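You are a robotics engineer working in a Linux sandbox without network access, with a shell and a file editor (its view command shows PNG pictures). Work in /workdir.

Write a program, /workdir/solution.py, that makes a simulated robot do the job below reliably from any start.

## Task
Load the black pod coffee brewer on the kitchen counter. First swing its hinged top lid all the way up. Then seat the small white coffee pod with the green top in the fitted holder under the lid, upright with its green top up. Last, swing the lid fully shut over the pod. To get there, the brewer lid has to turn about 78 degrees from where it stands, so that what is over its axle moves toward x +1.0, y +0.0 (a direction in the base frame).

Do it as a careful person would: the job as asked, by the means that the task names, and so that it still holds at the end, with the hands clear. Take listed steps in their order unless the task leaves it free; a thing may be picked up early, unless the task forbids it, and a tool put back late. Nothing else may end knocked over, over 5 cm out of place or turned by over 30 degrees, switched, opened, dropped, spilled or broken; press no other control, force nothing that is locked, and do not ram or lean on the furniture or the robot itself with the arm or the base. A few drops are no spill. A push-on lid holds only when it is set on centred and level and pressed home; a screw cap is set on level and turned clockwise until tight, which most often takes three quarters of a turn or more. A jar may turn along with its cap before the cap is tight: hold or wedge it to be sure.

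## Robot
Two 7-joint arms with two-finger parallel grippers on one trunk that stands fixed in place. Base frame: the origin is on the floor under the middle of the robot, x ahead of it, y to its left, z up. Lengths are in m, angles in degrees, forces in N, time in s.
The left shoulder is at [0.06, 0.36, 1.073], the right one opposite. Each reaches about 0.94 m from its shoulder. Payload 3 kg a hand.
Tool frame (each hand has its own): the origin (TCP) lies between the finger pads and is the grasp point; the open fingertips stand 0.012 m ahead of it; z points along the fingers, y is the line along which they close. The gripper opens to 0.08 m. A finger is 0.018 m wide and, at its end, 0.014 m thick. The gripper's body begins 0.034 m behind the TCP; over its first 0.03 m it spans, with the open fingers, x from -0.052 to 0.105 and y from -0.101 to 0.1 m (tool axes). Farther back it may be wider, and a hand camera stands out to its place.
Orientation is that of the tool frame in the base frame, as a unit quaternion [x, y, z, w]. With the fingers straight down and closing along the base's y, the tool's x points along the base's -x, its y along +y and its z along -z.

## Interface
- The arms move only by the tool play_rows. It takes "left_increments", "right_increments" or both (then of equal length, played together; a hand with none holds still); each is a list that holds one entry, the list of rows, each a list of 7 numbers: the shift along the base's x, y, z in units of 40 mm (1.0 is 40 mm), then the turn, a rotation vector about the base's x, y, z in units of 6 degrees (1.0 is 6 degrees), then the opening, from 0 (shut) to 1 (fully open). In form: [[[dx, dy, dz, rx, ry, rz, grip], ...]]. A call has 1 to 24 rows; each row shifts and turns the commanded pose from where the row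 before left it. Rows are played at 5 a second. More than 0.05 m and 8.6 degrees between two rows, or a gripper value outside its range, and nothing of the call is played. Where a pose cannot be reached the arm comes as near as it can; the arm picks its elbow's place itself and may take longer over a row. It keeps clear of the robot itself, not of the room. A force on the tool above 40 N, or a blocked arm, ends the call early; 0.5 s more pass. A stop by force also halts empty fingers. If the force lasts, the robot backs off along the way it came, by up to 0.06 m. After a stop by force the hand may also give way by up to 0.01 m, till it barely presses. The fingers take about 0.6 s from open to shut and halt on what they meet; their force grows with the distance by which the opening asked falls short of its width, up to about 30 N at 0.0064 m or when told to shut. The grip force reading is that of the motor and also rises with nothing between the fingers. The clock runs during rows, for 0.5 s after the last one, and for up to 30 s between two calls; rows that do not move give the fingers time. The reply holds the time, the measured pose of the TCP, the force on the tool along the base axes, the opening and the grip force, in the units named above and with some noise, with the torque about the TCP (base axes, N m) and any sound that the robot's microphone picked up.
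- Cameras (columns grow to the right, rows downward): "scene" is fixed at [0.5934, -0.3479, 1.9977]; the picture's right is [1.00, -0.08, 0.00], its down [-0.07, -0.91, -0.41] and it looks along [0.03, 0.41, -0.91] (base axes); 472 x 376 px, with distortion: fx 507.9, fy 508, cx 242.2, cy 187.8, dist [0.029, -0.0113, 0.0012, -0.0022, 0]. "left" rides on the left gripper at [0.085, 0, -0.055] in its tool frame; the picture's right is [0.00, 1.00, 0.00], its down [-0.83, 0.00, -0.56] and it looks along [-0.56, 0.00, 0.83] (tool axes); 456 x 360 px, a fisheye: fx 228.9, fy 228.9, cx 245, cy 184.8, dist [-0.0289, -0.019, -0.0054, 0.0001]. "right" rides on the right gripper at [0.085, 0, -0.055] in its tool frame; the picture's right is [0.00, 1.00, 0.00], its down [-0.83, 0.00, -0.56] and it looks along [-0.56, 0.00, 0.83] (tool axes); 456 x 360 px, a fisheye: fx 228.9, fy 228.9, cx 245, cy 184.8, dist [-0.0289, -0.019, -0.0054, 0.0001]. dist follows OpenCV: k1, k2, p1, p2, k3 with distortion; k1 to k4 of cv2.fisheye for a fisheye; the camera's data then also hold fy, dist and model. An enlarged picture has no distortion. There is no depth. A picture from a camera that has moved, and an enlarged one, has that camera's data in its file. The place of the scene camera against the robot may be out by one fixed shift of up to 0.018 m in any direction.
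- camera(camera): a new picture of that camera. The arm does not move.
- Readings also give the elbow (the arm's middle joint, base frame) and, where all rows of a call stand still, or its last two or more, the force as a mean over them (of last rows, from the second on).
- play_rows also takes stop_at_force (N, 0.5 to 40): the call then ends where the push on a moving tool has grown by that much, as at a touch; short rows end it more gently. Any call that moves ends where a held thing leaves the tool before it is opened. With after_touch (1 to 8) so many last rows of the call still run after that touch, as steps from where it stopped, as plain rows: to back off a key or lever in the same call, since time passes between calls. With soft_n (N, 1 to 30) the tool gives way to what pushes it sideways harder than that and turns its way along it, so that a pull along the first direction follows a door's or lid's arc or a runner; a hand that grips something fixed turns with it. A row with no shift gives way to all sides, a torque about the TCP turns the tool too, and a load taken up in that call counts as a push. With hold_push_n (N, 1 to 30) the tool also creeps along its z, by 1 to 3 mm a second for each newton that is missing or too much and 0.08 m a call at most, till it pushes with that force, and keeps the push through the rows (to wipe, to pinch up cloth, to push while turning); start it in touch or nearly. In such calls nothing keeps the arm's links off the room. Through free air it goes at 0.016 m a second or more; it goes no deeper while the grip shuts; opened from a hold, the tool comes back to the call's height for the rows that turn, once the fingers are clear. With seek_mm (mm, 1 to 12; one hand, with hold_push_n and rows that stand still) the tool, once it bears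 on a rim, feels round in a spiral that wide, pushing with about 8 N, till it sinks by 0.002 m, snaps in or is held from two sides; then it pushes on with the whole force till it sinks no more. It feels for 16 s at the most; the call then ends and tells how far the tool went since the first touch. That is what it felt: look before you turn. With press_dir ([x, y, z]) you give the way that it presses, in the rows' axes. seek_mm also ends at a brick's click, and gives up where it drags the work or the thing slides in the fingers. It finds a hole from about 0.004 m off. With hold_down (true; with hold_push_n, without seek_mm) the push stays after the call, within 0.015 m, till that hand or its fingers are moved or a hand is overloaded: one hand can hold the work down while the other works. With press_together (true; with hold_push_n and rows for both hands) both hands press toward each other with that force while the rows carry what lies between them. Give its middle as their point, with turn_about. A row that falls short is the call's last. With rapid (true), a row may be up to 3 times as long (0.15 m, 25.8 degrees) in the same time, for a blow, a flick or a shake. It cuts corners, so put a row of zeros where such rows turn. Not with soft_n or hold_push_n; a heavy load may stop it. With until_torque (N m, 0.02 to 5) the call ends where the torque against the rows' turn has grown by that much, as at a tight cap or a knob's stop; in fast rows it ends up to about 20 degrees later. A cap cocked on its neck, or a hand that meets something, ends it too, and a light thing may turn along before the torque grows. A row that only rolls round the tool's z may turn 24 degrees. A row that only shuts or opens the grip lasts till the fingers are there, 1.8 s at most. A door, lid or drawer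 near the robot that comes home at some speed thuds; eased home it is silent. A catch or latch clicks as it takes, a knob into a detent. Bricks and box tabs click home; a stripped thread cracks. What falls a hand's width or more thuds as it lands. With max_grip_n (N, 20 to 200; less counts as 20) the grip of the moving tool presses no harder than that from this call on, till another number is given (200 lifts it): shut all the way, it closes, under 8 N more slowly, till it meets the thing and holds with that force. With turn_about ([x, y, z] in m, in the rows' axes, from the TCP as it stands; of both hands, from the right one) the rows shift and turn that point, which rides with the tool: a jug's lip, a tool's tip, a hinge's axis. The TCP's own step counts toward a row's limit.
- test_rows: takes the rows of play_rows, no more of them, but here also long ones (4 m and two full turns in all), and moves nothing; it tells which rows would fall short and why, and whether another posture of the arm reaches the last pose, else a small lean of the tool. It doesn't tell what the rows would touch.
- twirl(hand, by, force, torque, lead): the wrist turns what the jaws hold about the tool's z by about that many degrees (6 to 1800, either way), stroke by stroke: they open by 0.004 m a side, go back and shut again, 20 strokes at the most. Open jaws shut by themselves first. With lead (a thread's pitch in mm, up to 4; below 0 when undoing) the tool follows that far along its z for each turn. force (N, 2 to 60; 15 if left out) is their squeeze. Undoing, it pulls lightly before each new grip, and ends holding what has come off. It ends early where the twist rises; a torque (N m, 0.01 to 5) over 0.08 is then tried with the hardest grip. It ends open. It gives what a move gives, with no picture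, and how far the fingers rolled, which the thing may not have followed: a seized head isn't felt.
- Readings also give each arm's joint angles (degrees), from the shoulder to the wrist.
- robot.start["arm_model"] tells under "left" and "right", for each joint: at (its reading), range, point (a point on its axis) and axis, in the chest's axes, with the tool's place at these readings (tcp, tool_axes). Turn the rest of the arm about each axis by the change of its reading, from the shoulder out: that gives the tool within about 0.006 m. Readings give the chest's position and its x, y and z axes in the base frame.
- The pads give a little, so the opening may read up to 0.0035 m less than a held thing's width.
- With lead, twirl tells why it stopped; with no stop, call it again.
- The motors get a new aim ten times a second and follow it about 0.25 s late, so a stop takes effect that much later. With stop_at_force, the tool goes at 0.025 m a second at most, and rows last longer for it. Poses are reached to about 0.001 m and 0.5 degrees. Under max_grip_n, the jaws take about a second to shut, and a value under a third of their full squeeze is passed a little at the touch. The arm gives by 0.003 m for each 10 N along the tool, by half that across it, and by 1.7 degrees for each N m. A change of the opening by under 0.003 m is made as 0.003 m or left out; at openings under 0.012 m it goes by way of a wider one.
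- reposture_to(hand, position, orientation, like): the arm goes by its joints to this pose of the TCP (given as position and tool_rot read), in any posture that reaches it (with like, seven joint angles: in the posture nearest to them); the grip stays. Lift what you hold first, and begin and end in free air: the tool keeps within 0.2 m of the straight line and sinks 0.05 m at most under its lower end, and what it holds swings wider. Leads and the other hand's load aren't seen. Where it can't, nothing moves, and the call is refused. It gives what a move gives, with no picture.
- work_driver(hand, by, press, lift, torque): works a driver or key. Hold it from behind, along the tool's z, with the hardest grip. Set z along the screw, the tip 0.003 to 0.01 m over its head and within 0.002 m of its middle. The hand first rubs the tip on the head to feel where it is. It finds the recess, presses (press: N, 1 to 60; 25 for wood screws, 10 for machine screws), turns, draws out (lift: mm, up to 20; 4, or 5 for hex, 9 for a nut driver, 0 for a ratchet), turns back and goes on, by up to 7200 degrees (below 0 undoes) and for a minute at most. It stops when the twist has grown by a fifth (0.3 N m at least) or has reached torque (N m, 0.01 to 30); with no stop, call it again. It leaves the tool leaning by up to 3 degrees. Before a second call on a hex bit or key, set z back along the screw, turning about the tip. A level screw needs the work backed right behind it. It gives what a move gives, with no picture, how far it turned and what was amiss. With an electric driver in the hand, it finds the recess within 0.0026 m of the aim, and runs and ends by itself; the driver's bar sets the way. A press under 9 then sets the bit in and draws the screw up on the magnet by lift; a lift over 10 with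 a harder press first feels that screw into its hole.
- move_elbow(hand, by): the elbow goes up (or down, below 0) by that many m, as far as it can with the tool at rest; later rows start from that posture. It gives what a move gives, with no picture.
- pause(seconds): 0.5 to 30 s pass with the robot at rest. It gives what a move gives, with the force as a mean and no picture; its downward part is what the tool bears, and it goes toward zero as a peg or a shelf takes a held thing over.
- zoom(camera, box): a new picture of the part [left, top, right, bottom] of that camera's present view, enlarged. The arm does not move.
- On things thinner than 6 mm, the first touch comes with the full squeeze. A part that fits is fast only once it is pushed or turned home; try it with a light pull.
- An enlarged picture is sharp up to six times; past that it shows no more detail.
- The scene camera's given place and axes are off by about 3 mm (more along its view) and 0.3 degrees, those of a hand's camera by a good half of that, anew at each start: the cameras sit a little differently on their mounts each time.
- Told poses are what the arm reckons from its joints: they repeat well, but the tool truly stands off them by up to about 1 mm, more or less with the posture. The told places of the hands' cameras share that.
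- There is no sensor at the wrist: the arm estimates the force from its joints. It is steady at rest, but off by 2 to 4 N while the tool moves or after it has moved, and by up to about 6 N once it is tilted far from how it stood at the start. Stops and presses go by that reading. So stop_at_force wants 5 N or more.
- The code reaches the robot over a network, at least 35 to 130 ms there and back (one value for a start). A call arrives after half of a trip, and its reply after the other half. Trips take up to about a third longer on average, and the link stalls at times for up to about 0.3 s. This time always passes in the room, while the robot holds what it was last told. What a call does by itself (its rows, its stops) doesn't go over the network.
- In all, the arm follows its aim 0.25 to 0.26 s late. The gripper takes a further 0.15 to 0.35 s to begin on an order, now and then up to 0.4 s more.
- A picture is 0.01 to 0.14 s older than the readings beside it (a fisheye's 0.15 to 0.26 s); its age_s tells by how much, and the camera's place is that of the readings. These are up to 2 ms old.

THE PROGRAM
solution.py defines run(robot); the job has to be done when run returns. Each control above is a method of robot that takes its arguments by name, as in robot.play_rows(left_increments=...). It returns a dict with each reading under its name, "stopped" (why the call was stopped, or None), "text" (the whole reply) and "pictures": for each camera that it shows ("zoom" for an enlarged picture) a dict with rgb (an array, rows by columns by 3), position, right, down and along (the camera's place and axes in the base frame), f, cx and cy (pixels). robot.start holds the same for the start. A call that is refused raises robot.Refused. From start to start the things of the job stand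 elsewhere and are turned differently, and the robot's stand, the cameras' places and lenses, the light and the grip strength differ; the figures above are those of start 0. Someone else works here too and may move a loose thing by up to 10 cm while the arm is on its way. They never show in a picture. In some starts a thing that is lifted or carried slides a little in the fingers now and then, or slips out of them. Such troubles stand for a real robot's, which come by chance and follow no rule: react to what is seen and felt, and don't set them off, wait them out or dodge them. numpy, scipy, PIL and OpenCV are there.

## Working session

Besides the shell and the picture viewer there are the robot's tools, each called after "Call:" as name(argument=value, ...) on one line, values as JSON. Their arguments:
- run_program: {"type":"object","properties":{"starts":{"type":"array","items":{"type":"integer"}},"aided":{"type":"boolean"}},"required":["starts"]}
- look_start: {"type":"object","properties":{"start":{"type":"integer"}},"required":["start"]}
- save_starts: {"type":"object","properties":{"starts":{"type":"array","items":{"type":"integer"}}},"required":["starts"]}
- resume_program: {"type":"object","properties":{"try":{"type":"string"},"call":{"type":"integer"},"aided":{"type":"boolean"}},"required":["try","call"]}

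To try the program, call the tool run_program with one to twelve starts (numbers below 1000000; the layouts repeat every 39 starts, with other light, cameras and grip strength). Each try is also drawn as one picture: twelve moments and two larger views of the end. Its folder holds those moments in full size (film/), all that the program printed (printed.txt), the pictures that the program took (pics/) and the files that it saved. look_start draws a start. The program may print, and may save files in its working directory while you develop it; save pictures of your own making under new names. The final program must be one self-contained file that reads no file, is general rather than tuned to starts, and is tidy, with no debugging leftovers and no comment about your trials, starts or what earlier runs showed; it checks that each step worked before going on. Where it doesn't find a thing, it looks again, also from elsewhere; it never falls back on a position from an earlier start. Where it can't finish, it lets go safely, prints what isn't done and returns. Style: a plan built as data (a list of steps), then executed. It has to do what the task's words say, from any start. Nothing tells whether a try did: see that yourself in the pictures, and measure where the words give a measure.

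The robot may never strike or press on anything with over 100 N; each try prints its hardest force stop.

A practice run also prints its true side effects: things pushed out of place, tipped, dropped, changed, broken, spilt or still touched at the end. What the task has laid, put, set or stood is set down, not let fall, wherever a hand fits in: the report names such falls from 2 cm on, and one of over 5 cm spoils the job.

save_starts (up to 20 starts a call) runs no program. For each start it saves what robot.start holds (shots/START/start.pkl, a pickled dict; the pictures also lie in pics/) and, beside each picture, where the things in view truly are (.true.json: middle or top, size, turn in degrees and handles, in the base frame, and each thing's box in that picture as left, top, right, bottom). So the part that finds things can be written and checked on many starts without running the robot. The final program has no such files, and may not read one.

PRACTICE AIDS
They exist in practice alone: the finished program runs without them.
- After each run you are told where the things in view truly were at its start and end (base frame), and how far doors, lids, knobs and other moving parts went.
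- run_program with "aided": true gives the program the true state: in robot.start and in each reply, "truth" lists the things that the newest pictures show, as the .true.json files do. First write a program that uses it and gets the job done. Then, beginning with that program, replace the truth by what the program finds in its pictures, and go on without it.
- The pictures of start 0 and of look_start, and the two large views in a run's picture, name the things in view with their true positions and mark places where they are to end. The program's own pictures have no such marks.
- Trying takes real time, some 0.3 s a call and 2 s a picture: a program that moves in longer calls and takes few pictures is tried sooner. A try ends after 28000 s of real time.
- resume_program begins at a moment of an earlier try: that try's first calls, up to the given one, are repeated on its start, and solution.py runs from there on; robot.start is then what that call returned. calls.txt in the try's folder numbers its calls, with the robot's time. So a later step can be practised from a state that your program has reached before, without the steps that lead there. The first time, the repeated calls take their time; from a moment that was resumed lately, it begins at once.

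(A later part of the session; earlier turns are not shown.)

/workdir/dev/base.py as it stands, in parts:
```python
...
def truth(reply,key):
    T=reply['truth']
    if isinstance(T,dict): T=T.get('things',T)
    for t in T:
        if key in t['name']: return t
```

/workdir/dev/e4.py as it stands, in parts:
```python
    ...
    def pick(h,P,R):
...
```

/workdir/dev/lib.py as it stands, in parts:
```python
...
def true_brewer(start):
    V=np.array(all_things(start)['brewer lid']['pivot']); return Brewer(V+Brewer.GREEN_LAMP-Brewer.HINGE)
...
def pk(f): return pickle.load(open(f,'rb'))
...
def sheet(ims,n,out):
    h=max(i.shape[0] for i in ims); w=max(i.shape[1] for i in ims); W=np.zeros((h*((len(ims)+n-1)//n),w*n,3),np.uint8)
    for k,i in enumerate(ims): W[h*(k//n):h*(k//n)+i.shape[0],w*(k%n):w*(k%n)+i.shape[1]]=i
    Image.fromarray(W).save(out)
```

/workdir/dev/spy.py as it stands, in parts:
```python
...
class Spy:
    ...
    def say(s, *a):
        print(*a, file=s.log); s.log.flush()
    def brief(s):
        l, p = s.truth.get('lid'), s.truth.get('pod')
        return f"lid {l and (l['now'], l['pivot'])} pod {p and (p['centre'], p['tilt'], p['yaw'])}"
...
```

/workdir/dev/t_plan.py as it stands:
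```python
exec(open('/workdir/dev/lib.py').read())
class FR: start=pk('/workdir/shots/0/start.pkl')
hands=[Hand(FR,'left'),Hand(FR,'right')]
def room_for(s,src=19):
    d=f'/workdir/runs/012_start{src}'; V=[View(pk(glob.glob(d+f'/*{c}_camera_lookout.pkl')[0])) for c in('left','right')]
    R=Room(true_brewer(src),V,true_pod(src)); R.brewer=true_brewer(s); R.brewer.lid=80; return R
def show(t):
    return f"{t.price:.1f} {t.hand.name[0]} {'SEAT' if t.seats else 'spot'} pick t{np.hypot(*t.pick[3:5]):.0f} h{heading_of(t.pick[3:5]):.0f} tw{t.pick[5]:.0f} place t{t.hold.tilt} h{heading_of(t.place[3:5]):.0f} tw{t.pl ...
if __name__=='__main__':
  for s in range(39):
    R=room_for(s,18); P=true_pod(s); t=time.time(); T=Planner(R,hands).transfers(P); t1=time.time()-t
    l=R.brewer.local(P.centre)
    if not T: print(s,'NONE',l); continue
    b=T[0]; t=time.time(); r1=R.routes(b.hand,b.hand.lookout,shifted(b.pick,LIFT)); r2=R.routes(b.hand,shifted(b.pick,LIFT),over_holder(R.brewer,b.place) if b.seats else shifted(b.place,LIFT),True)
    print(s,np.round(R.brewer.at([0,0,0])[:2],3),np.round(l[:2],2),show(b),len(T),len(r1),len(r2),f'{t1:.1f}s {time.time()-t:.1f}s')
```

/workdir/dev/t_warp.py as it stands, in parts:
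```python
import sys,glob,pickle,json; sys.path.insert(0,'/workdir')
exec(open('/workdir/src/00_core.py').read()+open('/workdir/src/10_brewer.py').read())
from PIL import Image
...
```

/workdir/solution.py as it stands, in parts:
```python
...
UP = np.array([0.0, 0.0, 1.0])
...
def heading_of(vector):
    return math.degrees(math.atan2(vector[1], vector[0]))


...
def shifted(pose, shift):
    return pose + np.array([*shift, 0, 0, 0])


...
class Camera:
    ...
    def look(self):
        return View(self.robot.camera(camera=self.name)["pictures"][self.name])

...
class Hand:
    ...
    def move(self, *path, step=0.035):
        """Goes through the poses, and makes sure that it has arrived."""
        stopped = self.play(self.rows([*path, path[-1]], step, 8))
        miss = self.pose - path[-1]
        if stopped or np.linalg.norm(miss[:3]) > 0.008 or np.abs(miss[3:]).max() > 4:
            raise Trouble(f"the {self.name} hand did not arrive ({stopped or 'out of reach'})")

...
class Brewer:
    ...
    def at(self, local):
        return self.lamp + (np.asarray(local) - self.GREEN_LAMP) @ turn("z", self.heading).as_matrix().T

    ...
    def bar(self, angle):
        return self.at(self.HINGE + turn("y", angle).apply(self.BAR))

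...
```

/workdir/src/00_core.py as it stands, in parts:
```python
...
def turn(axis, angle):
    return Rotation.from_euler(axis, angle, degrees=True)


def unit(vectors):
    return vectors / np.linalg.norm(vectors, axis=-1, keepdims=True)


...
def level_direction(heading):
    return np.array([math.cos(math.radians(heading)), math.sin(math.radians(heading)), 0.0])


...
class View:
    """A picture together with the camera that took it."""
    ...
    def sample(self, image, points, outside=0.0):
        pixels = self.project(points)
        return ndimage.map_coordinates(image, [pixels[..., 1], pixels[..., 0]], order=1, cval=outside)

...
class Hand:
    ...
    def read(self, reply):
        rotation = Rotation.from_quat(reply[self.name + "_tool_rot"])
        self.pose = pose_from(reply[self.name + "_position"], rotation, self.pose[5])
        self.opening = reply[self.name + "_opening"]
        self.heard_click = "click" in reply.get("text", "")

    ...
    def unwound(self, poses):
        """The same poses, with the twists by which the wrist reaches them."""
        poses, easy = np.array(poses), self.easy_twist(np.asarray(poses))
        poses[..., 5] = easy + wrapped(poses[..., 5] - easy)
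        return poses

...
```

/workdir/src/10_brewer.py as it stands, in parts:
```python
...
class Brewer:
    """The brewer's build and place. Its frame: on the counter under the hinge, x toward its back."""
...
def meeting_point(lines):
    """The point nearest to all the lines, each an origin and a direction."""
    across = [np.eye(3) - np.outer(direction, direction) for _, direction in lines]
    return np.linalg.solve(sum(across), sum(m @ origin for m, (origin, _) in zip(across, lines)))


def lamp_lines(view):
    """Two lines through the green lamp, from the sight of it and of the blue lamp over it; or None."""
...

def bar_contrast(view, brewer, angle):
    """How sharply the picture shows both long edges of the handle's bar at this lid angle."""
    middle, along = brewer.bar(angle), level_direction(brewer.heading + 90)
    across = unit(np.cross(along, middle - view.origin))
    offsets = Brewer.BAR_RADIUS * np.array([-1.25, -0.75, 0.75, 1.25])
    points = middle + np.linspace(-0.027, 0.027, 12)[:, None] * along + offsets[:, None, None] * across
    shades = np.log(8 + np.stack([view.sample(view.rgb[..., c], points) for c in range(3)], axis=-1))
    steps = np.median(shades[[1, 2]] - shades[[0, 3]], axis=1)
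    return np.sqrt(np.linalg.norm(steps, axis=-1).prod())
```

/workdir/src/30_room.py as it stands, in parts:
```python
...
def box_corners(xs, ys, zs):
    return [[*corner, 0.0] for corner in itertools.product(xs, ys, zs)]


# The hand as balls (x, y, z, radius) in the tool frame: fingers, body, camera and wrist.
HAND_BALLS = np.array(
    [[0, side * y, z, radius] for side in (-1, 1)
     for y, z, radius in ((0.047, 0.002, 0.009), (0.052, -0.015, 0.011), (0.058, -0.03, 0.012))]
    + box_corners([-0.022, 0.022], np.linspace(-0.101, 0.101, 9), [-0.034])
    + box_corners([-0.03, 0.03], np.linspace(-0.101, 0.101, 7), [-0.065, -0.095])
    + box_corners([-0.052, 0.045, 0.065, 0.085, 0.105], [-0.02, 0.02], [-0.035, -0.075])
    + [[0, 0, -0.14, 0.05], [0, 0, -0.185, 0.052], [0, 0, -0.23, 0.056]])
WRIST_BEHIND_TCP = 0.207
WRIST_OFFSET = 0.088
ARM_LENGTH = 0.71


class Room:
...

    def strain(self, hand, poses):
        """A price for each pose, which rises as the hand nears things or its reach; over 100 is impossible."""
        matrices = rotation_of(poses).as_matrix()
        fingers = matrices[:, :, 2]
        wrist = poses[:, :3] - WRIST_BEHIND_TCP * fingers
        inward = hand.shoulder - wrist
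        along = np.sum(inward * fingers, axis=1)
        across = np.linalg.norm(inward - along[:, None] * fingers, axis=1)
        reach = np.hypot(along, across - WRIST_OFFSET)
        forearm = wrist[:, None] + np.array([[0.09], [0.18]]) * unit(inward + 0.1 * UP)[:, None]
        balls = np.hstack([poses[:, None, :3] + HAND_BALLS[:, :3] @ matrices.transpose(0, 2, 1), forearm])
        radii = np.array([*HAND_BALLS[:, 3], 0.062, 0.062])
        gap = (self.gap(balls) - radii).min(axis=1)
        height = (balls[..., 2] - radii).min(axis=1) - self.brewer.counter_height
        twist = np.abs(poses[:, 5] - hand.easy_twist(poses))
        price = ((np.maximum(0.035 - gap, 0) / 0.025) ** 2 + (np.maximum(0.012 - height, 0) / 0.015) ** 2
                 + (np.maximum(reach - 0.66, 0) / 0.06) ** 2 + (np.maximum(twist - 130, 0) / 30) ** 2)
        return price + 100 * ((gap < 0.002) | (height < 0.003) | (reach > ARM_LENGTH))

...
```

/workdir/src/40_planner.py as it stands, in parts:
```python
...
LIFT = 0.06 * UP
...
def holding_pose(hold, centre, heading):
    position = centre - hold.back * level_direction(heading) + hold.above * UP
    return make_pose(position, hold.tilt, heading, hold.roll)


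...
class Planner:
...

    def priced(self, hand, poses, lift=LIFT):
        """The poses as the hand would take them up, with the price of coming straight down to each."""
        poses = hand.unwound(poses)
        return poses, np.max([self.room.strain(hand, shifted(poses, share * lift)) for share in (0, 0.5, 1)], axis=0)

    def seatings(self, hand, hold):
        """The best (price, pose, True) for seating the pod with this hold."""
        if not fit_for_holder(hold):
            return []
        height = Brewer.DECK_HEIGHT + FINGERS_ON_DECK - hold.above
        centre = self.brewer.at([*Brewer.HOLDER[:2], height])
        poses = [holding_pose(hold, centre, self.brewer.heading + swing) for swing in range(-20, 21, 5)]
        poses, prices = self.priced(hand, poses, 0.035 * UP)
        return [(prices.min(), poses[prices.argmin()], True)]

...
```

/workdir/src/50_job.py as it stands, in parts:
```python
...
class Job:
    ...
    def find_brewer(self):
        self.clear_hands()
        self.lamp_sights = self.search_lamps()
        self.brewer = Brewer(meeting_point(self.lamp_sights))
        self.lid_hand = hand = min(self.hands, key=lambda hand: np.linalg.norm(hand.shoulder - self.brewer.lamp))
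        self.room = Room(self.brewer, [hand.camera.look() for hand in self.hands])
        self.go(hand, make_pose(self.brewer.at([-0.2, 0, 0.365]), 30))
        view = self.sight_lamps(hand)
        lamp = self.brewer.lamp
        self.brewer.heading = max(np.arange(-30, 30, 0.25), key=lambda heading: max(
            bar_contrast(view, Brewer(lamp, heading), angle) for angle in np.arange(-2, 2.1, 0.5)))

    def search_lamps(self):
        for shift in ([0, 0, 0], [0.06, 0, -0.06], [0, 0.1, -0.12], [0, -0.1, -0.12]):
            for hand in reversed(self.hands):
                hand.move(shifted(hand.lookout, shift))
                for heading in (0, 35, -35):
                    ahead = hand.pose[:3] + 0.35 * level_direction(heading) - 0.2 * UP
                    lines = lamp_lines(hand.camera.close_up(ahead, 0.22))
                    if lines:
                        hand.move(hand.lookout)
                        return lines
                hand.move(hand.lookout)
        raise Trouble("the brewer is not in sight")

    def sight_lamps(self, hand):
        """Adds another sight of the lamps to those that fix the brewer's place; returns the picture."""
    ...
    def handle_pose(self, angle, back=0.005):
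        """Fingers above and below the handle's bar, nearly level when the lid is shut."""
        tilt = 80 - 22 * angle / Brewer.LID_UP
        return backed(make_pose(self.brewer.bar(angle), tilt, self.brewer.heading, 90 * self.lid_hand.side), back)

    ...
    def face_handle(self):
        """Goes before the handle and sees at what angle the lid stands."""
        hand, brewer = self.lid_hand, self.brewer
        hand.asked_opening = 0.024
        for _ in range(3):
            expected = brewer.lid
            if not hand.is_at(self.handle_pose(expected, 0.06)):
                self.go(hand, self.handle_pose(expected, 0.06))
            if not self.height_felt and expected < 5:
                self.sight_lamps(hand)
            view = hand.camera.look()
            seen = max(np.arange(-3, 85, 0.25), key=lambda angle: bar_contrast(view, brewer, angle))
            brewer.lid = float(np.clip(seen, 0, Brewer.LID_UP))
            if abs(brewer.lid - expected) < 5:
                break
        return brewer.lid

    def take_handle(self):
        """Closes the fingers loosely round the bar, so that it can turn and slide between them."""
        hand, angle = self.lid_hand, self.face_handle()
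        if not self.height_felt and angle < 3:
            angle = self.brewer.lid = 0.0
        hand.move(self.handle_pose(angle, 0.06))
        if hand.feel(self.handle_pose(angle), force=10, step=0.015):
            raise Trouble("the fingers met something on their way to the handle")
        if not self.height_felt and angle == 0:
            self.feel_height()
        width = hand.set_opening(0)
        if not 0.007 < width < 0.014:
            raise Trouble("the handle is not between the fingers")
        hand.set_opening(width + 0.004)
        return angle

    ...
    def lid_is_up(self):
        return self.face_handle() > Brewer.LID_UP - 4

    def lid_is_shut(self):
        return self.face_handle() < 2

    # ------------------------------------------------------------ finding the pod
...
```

```bash
cd /workdir; cat > dev/t_bar.py <<'EOF'
exec(open('/workdir/dev/lib.py').read())
def likeness(view, brewer, angle, w1=0.5,w2=0.5):
    middle, along = brewer.bar(angle), level_direction(brewer.heading + 90)
    across = unit(np.cross(along, middle - view.origin))
    lid_front = brewer.at(Brewer.HINGE + turn("y", angle).apply([-0.11, 0, 0]))
    lines = [middle + share * Brewer.BAR_RADIUS * across for share in (-1.25, -0.75, 0, 0.75, 1.25)] + [lid_front]
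    points = np.array(lines)[:, None] + np.linspace(-0.027, 0.027, 12)[:, None] * along
    sh = np.log(8 + np.stack([view.sample(view.rgb[..., c], points) for c in range(3)], axis=-1))
    d=lambda a,b: np.linalg.norm(np.median(sh[a]-sh[b],axis=0))
    return math.sqrt(d(0,1)*d(3,4)) - w1*d(0,4)
def likeness2(view, brewer, angle):
    middle, along = brewer.bar(angle), level_direction(brewer.heading + 90)
    across = unit(np.cross(along, middle - view.origin))
    lid = brewer.at(Brewer.HINGE + turn("y", angle).apply([[-0.108, y, z] for y in (-0.055,0.055) for z in(-0.005,0,0.005)]))
    lines = [middle + share * Brewer.BAR_RADIUS * across for share in (-1.25, -0.75, 0.75, 1.25)]
    points = np.array(lines)[:, None] + np.linspace(-0.027, 0.027, 12)[:, None] * along
    S=lambda p: np.log(8 + np.stack([view.sample(view.rgb[..., c], p) for c in range(3)], axis=-1))
    sh = S(points)
    d=lambda a,b: np.linalg.norm(np.median(sh[a]-sh[b],axis=0))
    return math.sqrt(d(0,1)*d(2,3)) - 0.4*d(0,3) + min(0.8,sh[1:3].mean()-np.median(S(lid)))
data=[]
for s in (16,23,33):
  for n in('a0','a40','a80','end'):
    p=pk(f'/workdir/runs/010_start{s}/{n}.pkl'); t=[t for t in p['truth'] if t['name']=='brewer lid'][0]; B=Brewer(np.array(t['pivot'])+Brewer.GREEN_LAMP-Brewer.HINGE)
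    data.append((f'{s}{n}',View(p),B,t['now']))
for d in sorted(glob.glob('/workdir/runs/012_start*')):
    s=int(d.split('start')[1]); B=true_brewer(s)
    for n in('a0','a80'): data.append((f'{s}z{n}',View(pk(glob.glob(d+f'/*_{n}.pkl')[0])),B,int(n[1:])))
A=np.arange(-3,85,0.25)
for name,v,B,a in data:
    print(name,a,end=': ')
    for f in(likeness,likeness2):
        c=np.array([f(v,B,x) for x in A]); k=c.argmax(); o=np.where(abs(A-A[k])>3,c,-9)
        print(A[k],round(c[k],2),'2nd',A[o.argmax()],round(o.max(),2),end=' | ')
    print()
for d in sorted(glob.glob('/workdir/runs/012_start*')):
    v=View(pk(glob.glob(d+f'/*_near.pkl')[0])); lamp=meeting_point(lamp_lines(v)); H=np.arange(-30,30.1,0.5)
    c=np.array([[likeness2(v,Brewer(lamp,h),a) for a in np.arange(-2,2.1,0.25)] for h in H]).max(axis=1); w=np.maximum(c-0.8*c.max(),0); print('heading',round(w@H/w.sum(),2),end=' ')
sheet([(255*(v.rgb/255)**0.7).astype(np.uint8)[:,:] for n,v,B,a in data if n in('0za0','0za80','22za80','16a80','33end','33a80')],3,'/tmp/o.png')
EOF
python3 dev/t_bar.py
```

```text
16a0 -0.0: 3.0 1.13 2nd 28.75 1.04 | 28.75 1.76 2nd -0.25 1.52 | 
16a40 38.9: 37.5 0.6 2nd 34.25 0.47 | 39.5 1.41 2nd 0.25 0.81 | 
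16a80 80.0: 70.25 0.85 2nd 80.5 0.67 | 80.5 1.49 2nd 70.25 1.25 | 
16end -0.0: 3.25 1.22 2nd 29.25 1.12 | 29.25 1.84 2nd 3.25 1.46 | 
23a0 -0.0: 1.0 1.24 2nd 30.0 0.89 | 1.0 1.89 2nd 30.0 1.45 | 
23a40 39.1: 40.25 0.97 2nd 34.25 0.63 | 40.0 1.69 2nd 5.75 1.14 | 
23a80 80.0: 81.5 0.96 2nd 70.75 0.84 | 81.5 1.82 2nd 70.75 1.32 | 
23end -0.0: 1.5 1.18 2nd 4.75 0.9 | 1.5 1.8 2nd 4.75 1.33 | 
33a0 -0.0: 0.0 1.29 2nd 29.5 1.03 | 0.0 2.11 2nd 29.5 1.64 | 
33a40 39.5: 39.5 0.88 2nd 33.25 0.67 | 39.25 1.77 2nd 4.0 1.17 | 
33a80 80.0: 79.5 1.11 2nd 70.5 1.09 | 79.5 1.96 2nd 70.5 1.26 | 
33end -0.0: 0.25 1.5 2nd 32.0 0.95 | 0.25 1.8 2nd 32.0 1.31 | 
0za0 0: 3.25 1.78 2nd -1.25 1.35 | 3.25 1.76 2nd -0.75 1.4 | 
0za80 80: 69.5 0.65 2nd 79.0 0.53 | 79.5 1.31 2nd 70.5 0.97 | 
15za0 0: 3.75 1.51 2nd -1.25 1.08 | 3.75 1.54 2nd 0.25 1.5 | 
15za80 80: 80.5 1.0 2nd 71.0 0.91 | 80.5 1.85 2nd 71.0 1.25 | 
18za0 0: 3.25 1.2 2nd -1.0 0.83 | 3.25 1.47 2nd -0.5 1.34 | 
18za80 80: 69.75 0.78 2nd 80.25 0.75 | 80.25 1.49 2nd 69.75 1.24 | 
19za0 0: -0.5 1.67 2nd 4.0 1.58 | -0.5 1.57 2nd 4.0 1.55 | 
19za80 80: 80.0 1.17 2nd 71.0 0.65 | 80.0 2.06 2nd 68.75 1.23 | 
2za0 0: 5.0 1.27 2nd 0.0 0.82 | 4.75 1.55 2nd 0.75 1.48 | 
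2za80 80: 81.5 1.18 2nd 71.75 0.83 | 81.5 2.08 2nd 71.75 1.11 | 
20za0 0: 3.5 1.17 2nd -0.75 1.04 | 0.25 1.51 2nd 3.5 1.5 | 
20za80 80: 71.0 0.72 2nd 80.0 0.61 | 80.0 1.27 2nd 69.75 1.16 | 
22za0 0: 4.0 1.53 2nd -0.75 0.95 | 4.0 1.67 2nd 0.5 1.44 | 
22za80 80: 70.5 0.75 2nd 80.5 0.71 | 80.5 1.56 2nd 69.5 1.15 | 
9za0 0: 4.25 1.5 2nd -0.5 1.19 | 0.0 1.42 2nd 4.25 1.4 | 
9za80 80: 81.25 0.73 2nd 70.0 0.68 | 80.75 1.49 2nd 70.0 1.18 | 
heading -1.22 heading -1.29 heading -0.73 heading -1.32 heading -0.83 heading -1.11 heading -0.55 heading -0.49 
```

View /tmp/o.png

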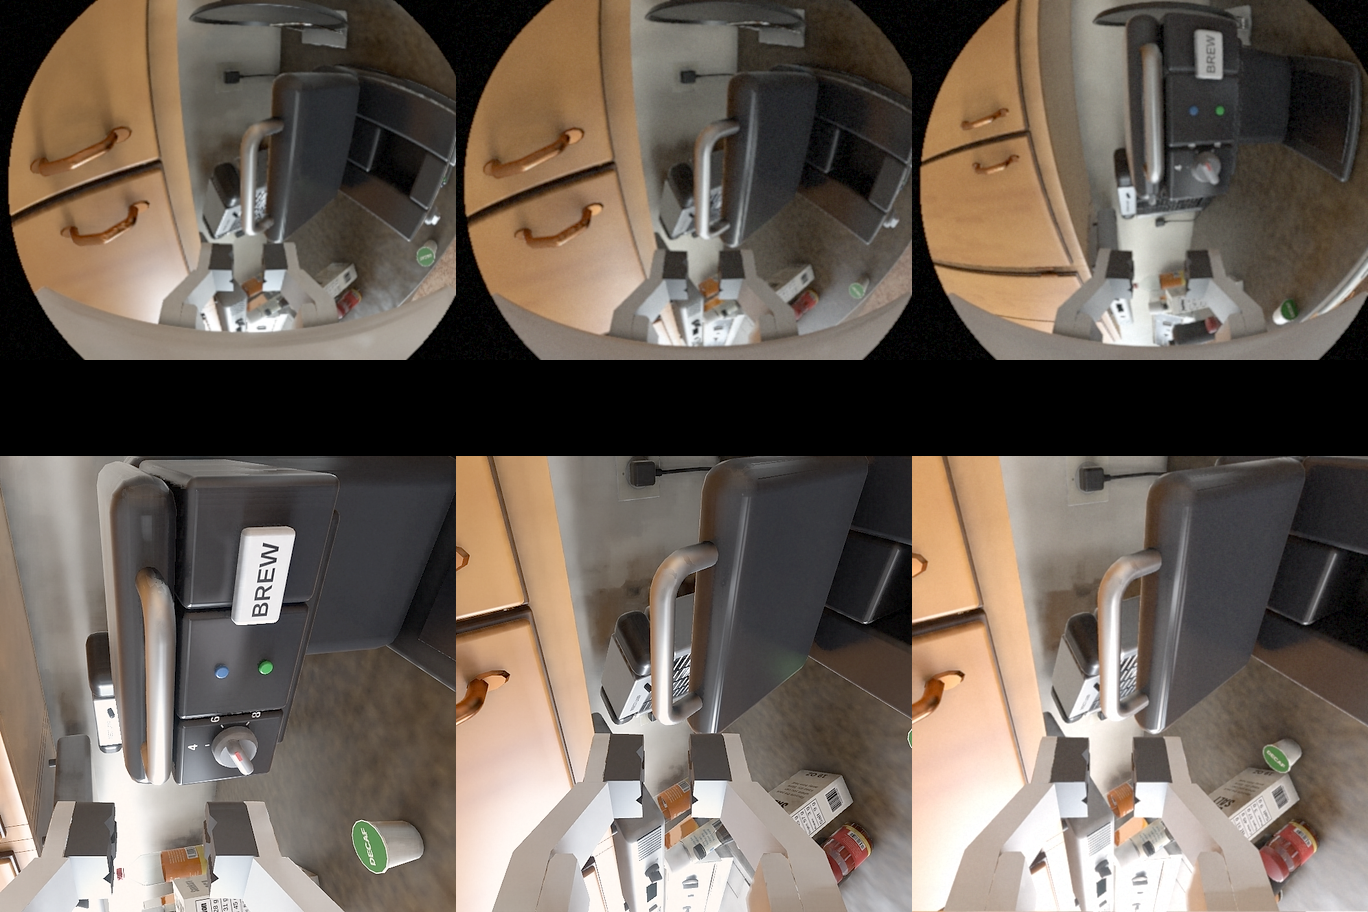

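```bash
cd /workdir; python3 - <<'EOF'
s=open('dev/t_bar.py').read()
a=s.index('def likeness('); b=s.index('data=[]')
s=s[:a]+'''def lk(view, brewer, angle, k):
    middle, along = brewer.bar(angle), level_direction(brewer.heading + 90)
    across = unit(np.cross(along, middle - view.origin))
    lid = brewer.at(Brewer.HINGE + turn("y", angle).apply([[-0.11, y, z] for y in (-0.055,0.055) for z in(-0.004,0,0.004)]))
    lines = [middle + share * Brewer.BAR_RADIUS * across for share in (-1.25, -0.75, 0, 0.75, 1.25)]
    points = np.array(lines)[:, None] + np.linspace(-0.027, 0.027, 12)[:, None] * along
    S=lambda p: np.log(8 + np.stack([view.sample(view.rgb[..., c], p) for c in range(3)], axis=-1))
    sh = S(points)
    d=lambda a,b: np.linalg.norm(np.median(sh[a]-sh[b],axis=0))
    return math.sqrt(d(0,1)*d(3,4)) + k*(sh[1:4].mean()-np.percentile(S(lid).mean(axis=1),70))
likeness=lambda *a: lk(*a,1.5)
likeness2=lambda *a: lk(*a,2.5)
'''+s[b:]
s=s.replace("sheet([","#")
open('dev/t_bar.py','w').write(s)
EOF
python3 dev/t_bar.py
```

```text
16a0 -0.0: 28.75 2.01 2nd -0.25 1.59 | 28.75 2.5 2nd -0.25 1.74 | 
16a40 38.9: 37.25 1.75 2nd -2.0 0.84 | 37.25 2.31 2nd -2.0 1.31 | 
16a80 80.0: 80.0 2.17 2nd 76.5 1.72 | 80.5 3.08 2nd 76.5 2.17 | 
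16end -0.0: 29.25 2.06 2nd 3.25 1.47 | 29.25 2.57 2nd 1.0 1.64 | 
23a0 -0.0: 30.0 1.8 2nd 0.75 1.76 | 30.0 2.13 2nd 0.5 1.71 | 
23a40 39.1: 40.25 2.43 2nd 34.25 1.0 | 40.25 3.08 2nd 0.0 1.52 | 
23a80 80.0: 81.75 2.72 2nd 76.5 1.17 | 81.75 3.68 2nd 76.75 1.39 | 
23end -0.0: 1.25 1.86 2nd 31.0 1.74 | 31.0 2.05 2nd 1.25 1.94 | 
33a0 -0.0: 0.25 1.99 2nd 29.5 1.9 | 0.25 2.49 2nd 29.5 2.35 | 
33a40 39.5: 39.0 2.32 2nd 35.0 1.22 | 39.0 2.92 2nd -2.0 1.5 | 
33a80 80.0: 79.5 2.8 2nd 75.0 1.29 | 79.5 3.75 2nd 75.25 1.62 | 
33end -0.0: 0.0 2.62 2nd 32.25 1.61 | 0.0 2.88 2nd 32.25 1.95 | 
0za0 0: -0.25 2.04 2nd 3.25 1.65 | -0.25 2.23 2nd 3.5 1.71 | 
0za80 80: 79.5 2.46 2nd 75.0 2.04 | 79.5 3.44 2nd 75.0 2.53 | 
15za0 0: 0.25 2.06 2nd 3.75 1.46 | 0.25 2.36 2nd 4.0 1.37 | 
15za80 80: 81.0 2.52 2nd 75.75 1.58 | 81.0 3.44 2nd 75.75 1.89 | 
18za0 0: -0.25 1.86 2nd 3.25 1.37 | -0.25 1.88 2nd 3.25 1.47 | 
18za80 80: 80.25 1.99 2nd 75.5 1.74 | 80.25 2.74 2nd 75.5 2.13 | 
19za0 0: 0.25 1.99 2nd 4.0 1.54 | 0.25 2.16 2nd 4.0 1.46 | 
19za80 80: 80.0 3.32 2nd 76.75 0.78 | 80.0 4.45 2nd 45.25 1.18 | 
2za0 0: 1.25 2.03 2nd 5.0 1.4 | 1.25 2.11 2nd 5.0 1.4 | 
2za80 80: 81.5 2.86 2nd 76.5 1.19 | 81.5 3.67 2nd 46.0 1.94 | 
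20za0 0: 0.25 2.1 2nd 3.5 1.4 | 0.25 2.27 2nd 3.5 1.5 | 
20za80 80: 80.0 1.85 2nd 75.5 1.78 | 79.75 2.69 2nd 75.5 2.11 | 
22za0 0: 0.5 1.9 2nd 4.0 1.53 | 0.5 1.96 2nd 4.0 1.51 | 
22za80 80: 80.5 2.23 2nd 75.25 1.1 | 80.5 3.06 2nd 77.25 1.35 | 
9za0 0: 0.5 2.0 2nd 4.25 1.4 | 0.5 2.2 2nd 4.5 1.29 | 
9za80 80: 81.0 1.99 2nd 75.75 1.71 | 79.5 2.86 2nd 76.0 2.15 | 
heading -0.28 heading -0.76 heading -0.01 heading -0.49 heading -0.75 heading -0.26 heading 0.3 heading -0.2 
```

```bash
cd /workdir; python3 - <<'EOF'
s=open('src/10_brewer.py').read()
a=s.index('def bar_contrast(')
s=s[:a]+'''def handle_likeness(view, brewer, angle):
    """How well the picture shows a light bar with two sharp edges before a black lid at this angle."""
    def shades(points):
        return np.log(8 + np.stack([view.sample(view.rgb[..., c], points) for c in range(3)], axis=-1))

    middle, along = brewer.bar(angle), level_direction(brewer.heading + 90)
    across = Brewer.BAR_RADIUS * unit(np.cross(along, middle - view.origin))
    lines = middle + np.outer([-1.25, -0.75, 0, 0.75, 1.25], across)
    bar = shades(lines[:, None] + np.outer(np.linspace(-0.027, 0.027, 12), along))
    lid_front = list(itertools.product([-0.11], [-0.055, 0.055], [-0.004, 0, 0.004]))
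    lid = shades(brewer.at(Brewer.HINGE + turn("y", angle).apply(lid_front)))
    edges = np.linalg.norm(np.median(bar[[1, 3]] - bar[[0, 4]], axis=1), axis=-1)
    return math.sqrt(edges.prod()) + 1.5 * (bar[1:4].mean() - np.percentile(lid.mean(axis=1), 70))


def heading_from_handle(view):
    """Which way the brewer faces, from a view down on its lamps and its shut lid's handle."""
    lamp, headings = meeting_point(lamp_lines(view)), np.arange(-30, 30.1, 0.5)
    scores = np.array([max(handle_likeness(view, Brewer(lamp, heading), angle) for angle in np.arange(-2, 2.1, 0.25))
                       for heading in headings])
    return float(np.average(headings, weights=np.maximum(scores - scores.max() + 0.5, 0)))


'''
open('src/10_brewer.py','w').write(s)

s=open('src/50_job.py').read()
a=s.index('        view = self.sight_lamps(hand)\n'); b=s.index('    def search_lamps')
s=s[:a]+'        self.brewer.heading = heading_from_handle(self.sight_lamps(hand))\n\n'+s[b:]
a=s.index('            view = hand.camera.look()\n            seen'); b=s.index('        hand.move(self.handle_pose(angle, 0.06))\n')
s=s[:a]+'''            view = hand.camera.look()
            seen = max(np.arange(-3, 85, 0.25),
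                       key=lambda angle: handle_likeness(view, brewer, angle) - 0.025 * abs(angle - expected))
            if abs(seen - expected) < 4:
                break
            brewer.lid = float(np.clip(seen, 0, Brewer.LID_UP))
        return brewer.lid

    def take_handle(self):
        """Closes the fingers loosely round the bar, so that it can turn and slide between them."""
        hand, angle = self.lid_hand, self.face_handle()
'''+s[b:].replace('        hand.move(self.handle_pose(angle, 0.06))\n','',1)
s=s.replace("self.face_handle() > Brewer.LID_UP - 4","self.face_handle() > Brewer.LID_UP - 2.5").replace("self.face_handle() < 2\n","self.face_handle() < 1\n")
s=s.replace('"""Goes before the handle and sees at what angle the lid stands."""','"""Goes before the handle and returns the lid\'s angle: as it was last felt, unless the picture differs."""')
open('src/50_job.py','w').write(s)

s=open('src/30_room.py').read()
s=s.replace('''# The hand as balls (x, y, z, radius) in the tool frame: fingers, body, camera and wrist.
HAND_BALLS = np.array(
    [[0, side * y, z, radius] for side in (-1, 1)
     for y, z, radius in ((0.047, 0.002, 0.009), (0.052, -0.015, 0.011), (0.058, -0.03, 0.012))]
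    + box_corners([-0.022''','''# The hand as balls (x, y, z, radius) in the tool frame: body, camera, wrist, and then the open fingers.
HAND_BALLS = np.array(
    box_corners([-0.022''').replace('''[0, 0, -0.23, 0.056]])
''','''[0, 0, -0.23, 0.056]])
WITH_FINGERS = np.vstack([HAND_BALLS, [
    [0, side * y, z, radius] for side in (-1, 1)
    for y, z, radius in ((0.047, 0.002, 0.009), (0.052, -0.015, 0.011), (0.058, -0.03, 0.012))]])
''')
s=s.replace("def strain(self, hand, poses):","def strain(self, hand, poses, shape=WITH_FINGERS):").replace("HAND_BALLS[:, :3] @","shape[:, :3] @").replace("[*HAND_BALLS[:, 3]","[*shape[:, 3]")
open('src/30_room.py','w').write(s)

s=open('src/40_planner.py').read()
a=s.index('    def priced('); b=s.index('    def seatings')
s=s[:a]+'''    def priced(self, hand, poses, lift=LIFT, shape=WITH_FINGERS):
        """The poses as the hand would take them up, with the price of coming straight down to each."""
        poses = hand.unwound(poses)
        strain = np.max([self.room.strain(hand, shifted(poses, share * lift), shape) for share in (0, 0.5, 1)], axis=0)
        easy_lean = unit(poses[:, :2] - hand.shoulder[:2]) * np.linalg.norm(poses[:, 3:5], axis=1, keepdims=True)
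        return poses, strain + np.sum((poses[:, 3:5] - easy_lean) ** 2, axis=1) / 45 ** 2

'''+s[b:]
s=s.replace('''        poses = [holding_pose(hold, centre, self.brewer.heading + swing) for swing in range(-20, 21, 5)]
        poses, prices = self.priced(hand, poses, 0.035 * UP)
''','''        swings = np.arange(-20, 21, 5)
        poses = [holding_pose(hold, centre, self.brewer.heading + swing) for swing in swings]
        poses, prices = self.priced(hand, poses, 0.035 * UP, HAND_BALLS)
        prices += (swings / 20) ** 2
''')
open('src/40_planner.py','w').write(s)
EOF
cat > dev/main.py <<'EOF'
_run = run
def run(robot):
    R = Spy(robot)
    def err(p):
        t = R.truth.get('pod')
        return f"pitch {p.pitch:.0f} h {p.heading:.0f} at {np.round(p.centre, 3)}" + (f" err {np.round((p.centre - t['centre']) * 1000, 1)} tilt {t['tilt']} yaw {t['yaw']}" if t else '')
    def wrap(cls, name, fmt, loud=False):
        f = getattr(cls, name)
        def g(*a, **k):
            old = R.tag; R.tag = name if name in ('held_pod', 'examine', 'face_handle', 'pod_is_seated') else old
            try: r = f(*a, **k)
            finally: R.tag = old
            m = f'# {name}: {fmt(r, *a)}'; R.say(m)
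            if loud: print(m)
            return r
        setattr(cls, name, g)
    wrap(Job, 'examine', lambda r, *a: f'{a[1].name} {r[0]:.2f} {err(r[1])}')
    wrap(Job, 'held_pod', lambda r, *a: err(r))
    wrap(Job, 'face_handle', lambda r, j: f'{r:.1f} {R.brief()} lamp {j.brewer.lamp.round(4)} head {j.brewer.heading:.1f}')
    wrap(Job, 'follow_brewer', lambda r, j, h: j.brewer.at([0, 0, 0]).round(4))
    wrap(Job, 'plan_transfer', lambda t, *a: f"{t.price:.1f} {t.hand.name[0]} {'SEAT' if t.seats else 'spot'} pick t{np.hypot(*t.pick[3:5]):.0f} h{heading_of(t.pick[3:5]):.0f} tw{t.pick[5]:.0f} place t{t.hold.tilt} h{heading_of(t.place[3:5]):.0f} tw{t.place[5]:.0f} pitch{t.hold.pitch}", True)
    wrap(Job, 'put_in_holder', lambda r, *a: R.brief())
    try: before(R)
    except NameError: pass
    _run(R)
EOF
cat > build.sh <<'EOF'
#!/bin/sh
# build.sh [dev files...] : solution.py from src/, with development files appended if given
cd /workdir; cat src/*.py "$@" > solution.py; python3 -c "import solution"; rm -rf __pycache__
EOF
chmod +x build.sh; ./build.sh dev/spy.py dev/main.py; python3 dev/t_plan.py | cut -d' ' -f1,2- | sed 's/\[[^]]*\] //' | awk '{printf "%s%s",$0,(NR%2?" | ":"\n")}' | sed 's/ pitch0//g; s/[0-9.]*s [0-9.]*s//g'
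```

```text
0 [-0.07  0.24] 1.2 r SEAT pick t35 h40 tw-40 place t35 h0 tw0 429 47 29  | 1 [-0.18  0.26] 1.2 l SEAT pick t35 h1 tw-1 place t35 h0 tw0 718 81 56 
2 [-0.1   0.16] 1.6 r SEAT pick t35 h-22 tw22 place t35 h0 tw0 163 61 24  | 3 [-0.1   0.16] 2.9 r SEAT pick t35 h-30 tw30 place t35 h0 tw0 134 61 26 
4 [-0.11  0.18] 1.7 l SEAT pick t40 h-69 tw69 place t40 h-5 tw5 534 79 47  | 5 [-0.14  0.22] 1.3 r SEAT pick t35 h-16 tw16 place t35 h0 tw0 532 72 47 
6 [-0.08  0.33] 1.4 l SEAT pick t40 h6 tw-6 place t40 h-5 tw5 319 81 50  | 7 [0.03 0.26] 1.4 l SEAT pick t40 h-21 tw21 place t40 h-5 tw5 116 61 36 
8 [-0.17  0.15] 1.2 r SEAT pick t35 h-11 tw11 place t35 h0 tw0 530 79 48  | 9 [-0.06  0.4 ] 4.0 l spot pick t20 h58 tw-58 place t20 h-45 tw45 120 65 76 
10 [-0.07  0.12] 1.7 l SEAT pick t35 h-69 tw69 place t35 h0 tw0 113 70 28  | 11 [-0.12  0.28] 1.1 r SEAT pick t35 h69 tw-69 place t35 h0 tw0 486 61 22 
12 [-0.05  0.22] 1.2 r SEAT pick t35 h-3 tw3 place t35 h0 tw0 390 60 31  | 13 [-0.06  0.15] 2.7 r SEAT pick t40 h-43 tw43 place t40 h0 tw0 116 61 21 
14 [-0.06  0.38] 1.8 l SEAT pick t40 h40 tw-40 place t40 h-5 tw5 180 79 49  | 15 [-0.05  0.19] 1.6 r SEAT pick t40 h-2 tw2 place t40 h0 tw0 255 45 23 
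16 [-0.16  0.22] 1.0 r SEAT pick t35 h56 tw-56 place t35 h0 tw0 609 63 35  | 17 [-0.03  0.16] 3.7 l spot pick t30 h-61 tw61 place t30 h-45 tw45 90 63 77 
18 [-0.05  0.24] 3.6 l spot pick t20 h2 tw-2 place t20 h-45 tw45 138 64 79  | 19 [-0.09  0.42] 3.7 l spot pick t5 h59 tw-59 place t5 h-45 tw45 140 69 76 
20 [-0.13  0.38] 1.6 r SEAT pick t40 h20 tw-20 place t40 h0 tw0 385 67 28  | 21 [-0.16  0.15] 1.2 r SEAT pick t35 h23 tw-23 place t35 h0 tw0 455 70 45 
22 [0.02 0.38] 6.0 l spot pick t35 h60 tw-60 place t35 h-45 tw45 10 61 67  | 23 [-0.17  0.28] 0.9 r SEAT pick t35 h25 tw-25 place t35 h0 tw0 580 78 44 
24 [-0.18  0.34] 1.1 r SEAT pick t35 h80 tw-80 place t35 h0 tw0 583 68 29  | 25 [-0.08  0.45] 3.8 l spot pick t20 h31 tw-31 place t20 h-45 tw45 82 76 76 
26 NONE [0.031 0.4   0.022] | 27 [-0.1   0.21] 1.5 r SEAT pick t40 h46 tw-46 place t40 h0 tw0 265 37 8 
28 [0.03 0.3 ] 3.7 l spot pick t30 h-26 tw26 place t30 h-45 tw45 96 61 77  | 29 [0.   0.27] 1.3 l SEAT pick t40 h-32 tw32 place t40 h-5 tw5 242 63 45 
30 [-0.12  0.4 ] 3.4 l spot pick t5 h27 tw-27 place t5 h-45 tw45 302 76 80  | 31 [-0.06  0.44] 5.5 l spot pick t50 h11 tw169 place t50 h-30 tw210 52 62 69 
32 [-0.16  0.29] 0.9 r SEAT pick t35 h39 tw-39 place t35 h0 tw0 732 71 45  | 33 [-0.16  0.35] 1.2 r SEAT pick t35 h82 tw-82 place t35 h0 tw0 571 68 31 
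34 [-0.14  0.42] 1.2 r SEAT pick t40 h39 tw-39 place t40 h0 tw0 380 62 28  | 35 [0.03 0.4 ] 6.8 l spot pick t30 h52 tw-52 place t30 h-45 tw45 16 54 51 
36 [-0.01  0.3 ] 3.5 l spot pick t20 h-19 tw19 place t20 h-45 tw45 150 62 77  | 37 [-0.11  0.22] 1.0 r SEAT pick t35 h17 tw-17 place t35 h0 tw0 389 63 32 
38 [-0.07  0.46] 4.0 l SEAT pick t40 h36 tw-36 place t40 h-5 tw5 8 75 50  | 
```

Call:
run_program(starts=[0,9,16], aided=true)

```text
start 0: the program ran to its end; ended at 112 s after 76 calls; force stops 0; side effects: none; picture: runs/013_start0/film.png
truly, at the start (base frame, m): brewer lid middle [0.735, -0.12, 1.173], turned to -0.0 degrees (shut 0.0, open 80.0); decaf coffee pod middle [0.725, 0.121, 0.932], turned -38.0 degrees; cup size dial middle [0.672, -0.078, 1.132], turned to 60.0 degrees (shut 0.0, open 120.0); brew button middle [0.676, -0.16, 1.132], slid to -0.0 (shut 0.0, open 0.003)
truly, at the end (base frame, m): brewer lid middle [0.735, -0.12, 1.173], turned to -0.0 degrees (shut 0.0, open 80.0); decaf coffee pod middle [0.737, -0.115, 1.132], turned -116.0 degrees; brew button middle [0.676, -0.16, 1.132], slid to -0.0 (shut 0.0, open 0.003); cup size dial middle [0.672, -0.078, 1.132], turned to 60.0 degrees (shut 0.0, open 120.0)
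truly, parts that move: brewer lid turns from 0 (shut) to 80 (open) degrees: -0 at the start, -0 to 80 on the way, -0 at the end; cup size dial turns from 0 (shut) to 120 (open) degrees: 60 at the start, 60 to 60 on the way, 60 at the end; brew button slides from 0 (shut) to 3 (open) mm: -0 at the start, -0 to -0 on the way, -0 at the end; dishwasher start button slides from 0 (shut) to 3 (open) mm: -0 at the start, -0 to -0 on the way, -0 at the end; dishwasher dial turns from 0 (shut) to 120 (open) degrees: 0 at the start, 0 to 0 on the way, 0 at the end; bug lamp switch turns from 0 (shut) to 40 (open) degrees: -0 at the start, -0 to -0 on the way, -0 at the end; bug lamp tray slides from 0 (shut) to 60 (open) mm: 0 at the start, 0 to 0 on the way, 0 at the end; radio tuning knob turns from 0 (shut) to 240 (open) degrees: 40 at the start, 40 to 40 on the way, 40 at the end
# plan_transfer: 1.2 r SEAT pick t40 h40 tw-40 place t40 h-1 tw1 pitch0
Done: the pod is seated and the lid is shut.

start 9: the program ran to its end; ended at 243 s after 156 calls; force stops 0; side effects: none; picture: runs/013_start9/film.png
truly, at the start (base frame, m): brewer lid middle [0.835, -0.12, 1.173], turned to -0.0 degrees (shut 0.0, open 80.0); decaf coffee pod middle [0.834, 0.279, 0.932], turned 70.0 degrees
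truly, at the end (base frame, m): brewer lid middle [0.836, -0.12, 1.173], turned to -0.0 degrees (shut 0.0, open 80.0); decaf coffee pod middle [0.839, -0.115, 1.132], turned 179.0 degrees; brew button middle [0.777, -0.16, 1.132], slid to -0.0 (shut 0.0, open 0.003)
truly, parts that move: brewer lid turns from 0 (shut) to 80 (open) degrees: -0 at the start, -0 to 80 on the way, -0 at the end; brew button slides from 0 (shut) to 3 (open) mm: -0 at the start, -0 to -0 on the way, -0 at the end; cup size dial turns from 0 (shut) to 120 (open) degrees: 60 at the start, 60 to 60 on the way, 60 at the end; dishwasher start button slides from 0 (shut) to 3 (open) mm: -0 at the start, -0 to -0 on the way, -0 at the end; dishwasher dial turns from 0 (shut) to 120 (open) degrees: 0 at the start, 0 to 0 on the way, 0 at the end; bug lamp switch turns from 0 (shut) to 40 (open) degrees: -0 at the start, -0 to -0 on the way, -0 at the end; radio tuning knob turns from 0 (shut) to 240 (open) degrees: 40 at the start, 40 to 40 on the way, 40 at the end; bug lamp tray slides from 0 (shut) to 60 (open) mm: 0 at the start, 0 to 0 on the way, 0 at the end
# plan_transfer: 4.0 l spot pick t20 h57 tw-57 place t20 h-45 tw45 pitch0
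seat the pod upright in the holder: the left hand did not arrive (stopped in row 3 (left hand): the held thing left the tool; the commanded pose is now the measured one)
# plan_transfer: 3.2 l spot pick t5 h-25 tw25 place t5 h30 tw-30 pitch90
seat the pod upright in the holder: the left hand did not arrive (stopped in row 5 (left hand): the held thing left the tool; the commanded pose is now the measured one)
# plan_transfer: 3.2 l spot pick t5 h-25 tw25 place t5 h30 tw-30 pitch90
seat the pod upright in the holder: no hand can take the pod where it is
# plan_transfer: 0.7 r SEAT pick t50 h30 tw-210 place t40 h-1 tw1 pitch0
Done: the pod is seated and the lid is shut.

start 16: the program ran to its end; ended at 102 s after 69 calls; force stops 0; side effects: none; picture: runs/013_start16/film.png
truly, at the start (base frame, m): brewer lid middle [0.785, -0.12, 1.173], turned to -0.0 degrees (shut 0.0, open 80.0); decaf coffee pod middle [0.685, 0.104, 0.932], turned 56.0 degrees; brew button middle [0.726, -0.16, 1.132], slid to -0.0 (shut 0.0, open 0.003); cup size dial middle [0.722, -0.078, 1.132], turned to 60.0 degrees (shut 0.0, open 120.0)
truly, at the end (base frame, m): brewer lid middle [0.788, -0.119, 1.173], turned to -0.0 degrees (shut 0.0, open 80.0); decaf coffee pod middle [0.798, -0.125, 1.132], turned -2.0 degrees; brew button middle [0.728, -0.159, 1.132], slid to -0.0 (shut 0.0, open 0.003); cup size dial middle [0.725, -0.077, 1.132], turned to 60.0 degrees (shut 0.0, open 120.0)
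truly, parts that move: brewer lid turns from 0 (shut) to 80 (open) degrees: -0 at the start, -0 to 80 on the way, -0 at the end; brew button slides from 0 (shut) to 3 (open) mm: -0 at the start, -0 to -0 on the way, -0 at the end; cup size dial turns from 0 (shut) to 120 (open) degrees: 60 at the start, 60 to 60 on the way, 60 at the end; dishwasher start button slides from 0 (shut) to 3 (open) mm: -0 at the start, -0 to -0 on the way, -0 at the end; dishwasher dial turns from 0 (shut) to 120 (open) degrees: 0 at the start, 0 to 0 on the way, 0 at the end; bug lamp switch turns from 0 (shut) to 40 (open) degrees: -0 at the start, -0 to -0 on the way, -0 at the end
# plan_transfer: 1.1 r SEAT pick t35 h56 tw-56 place t35 h-1 tw1 pitch0
Done: the pod is seated and the lid is shut.
```

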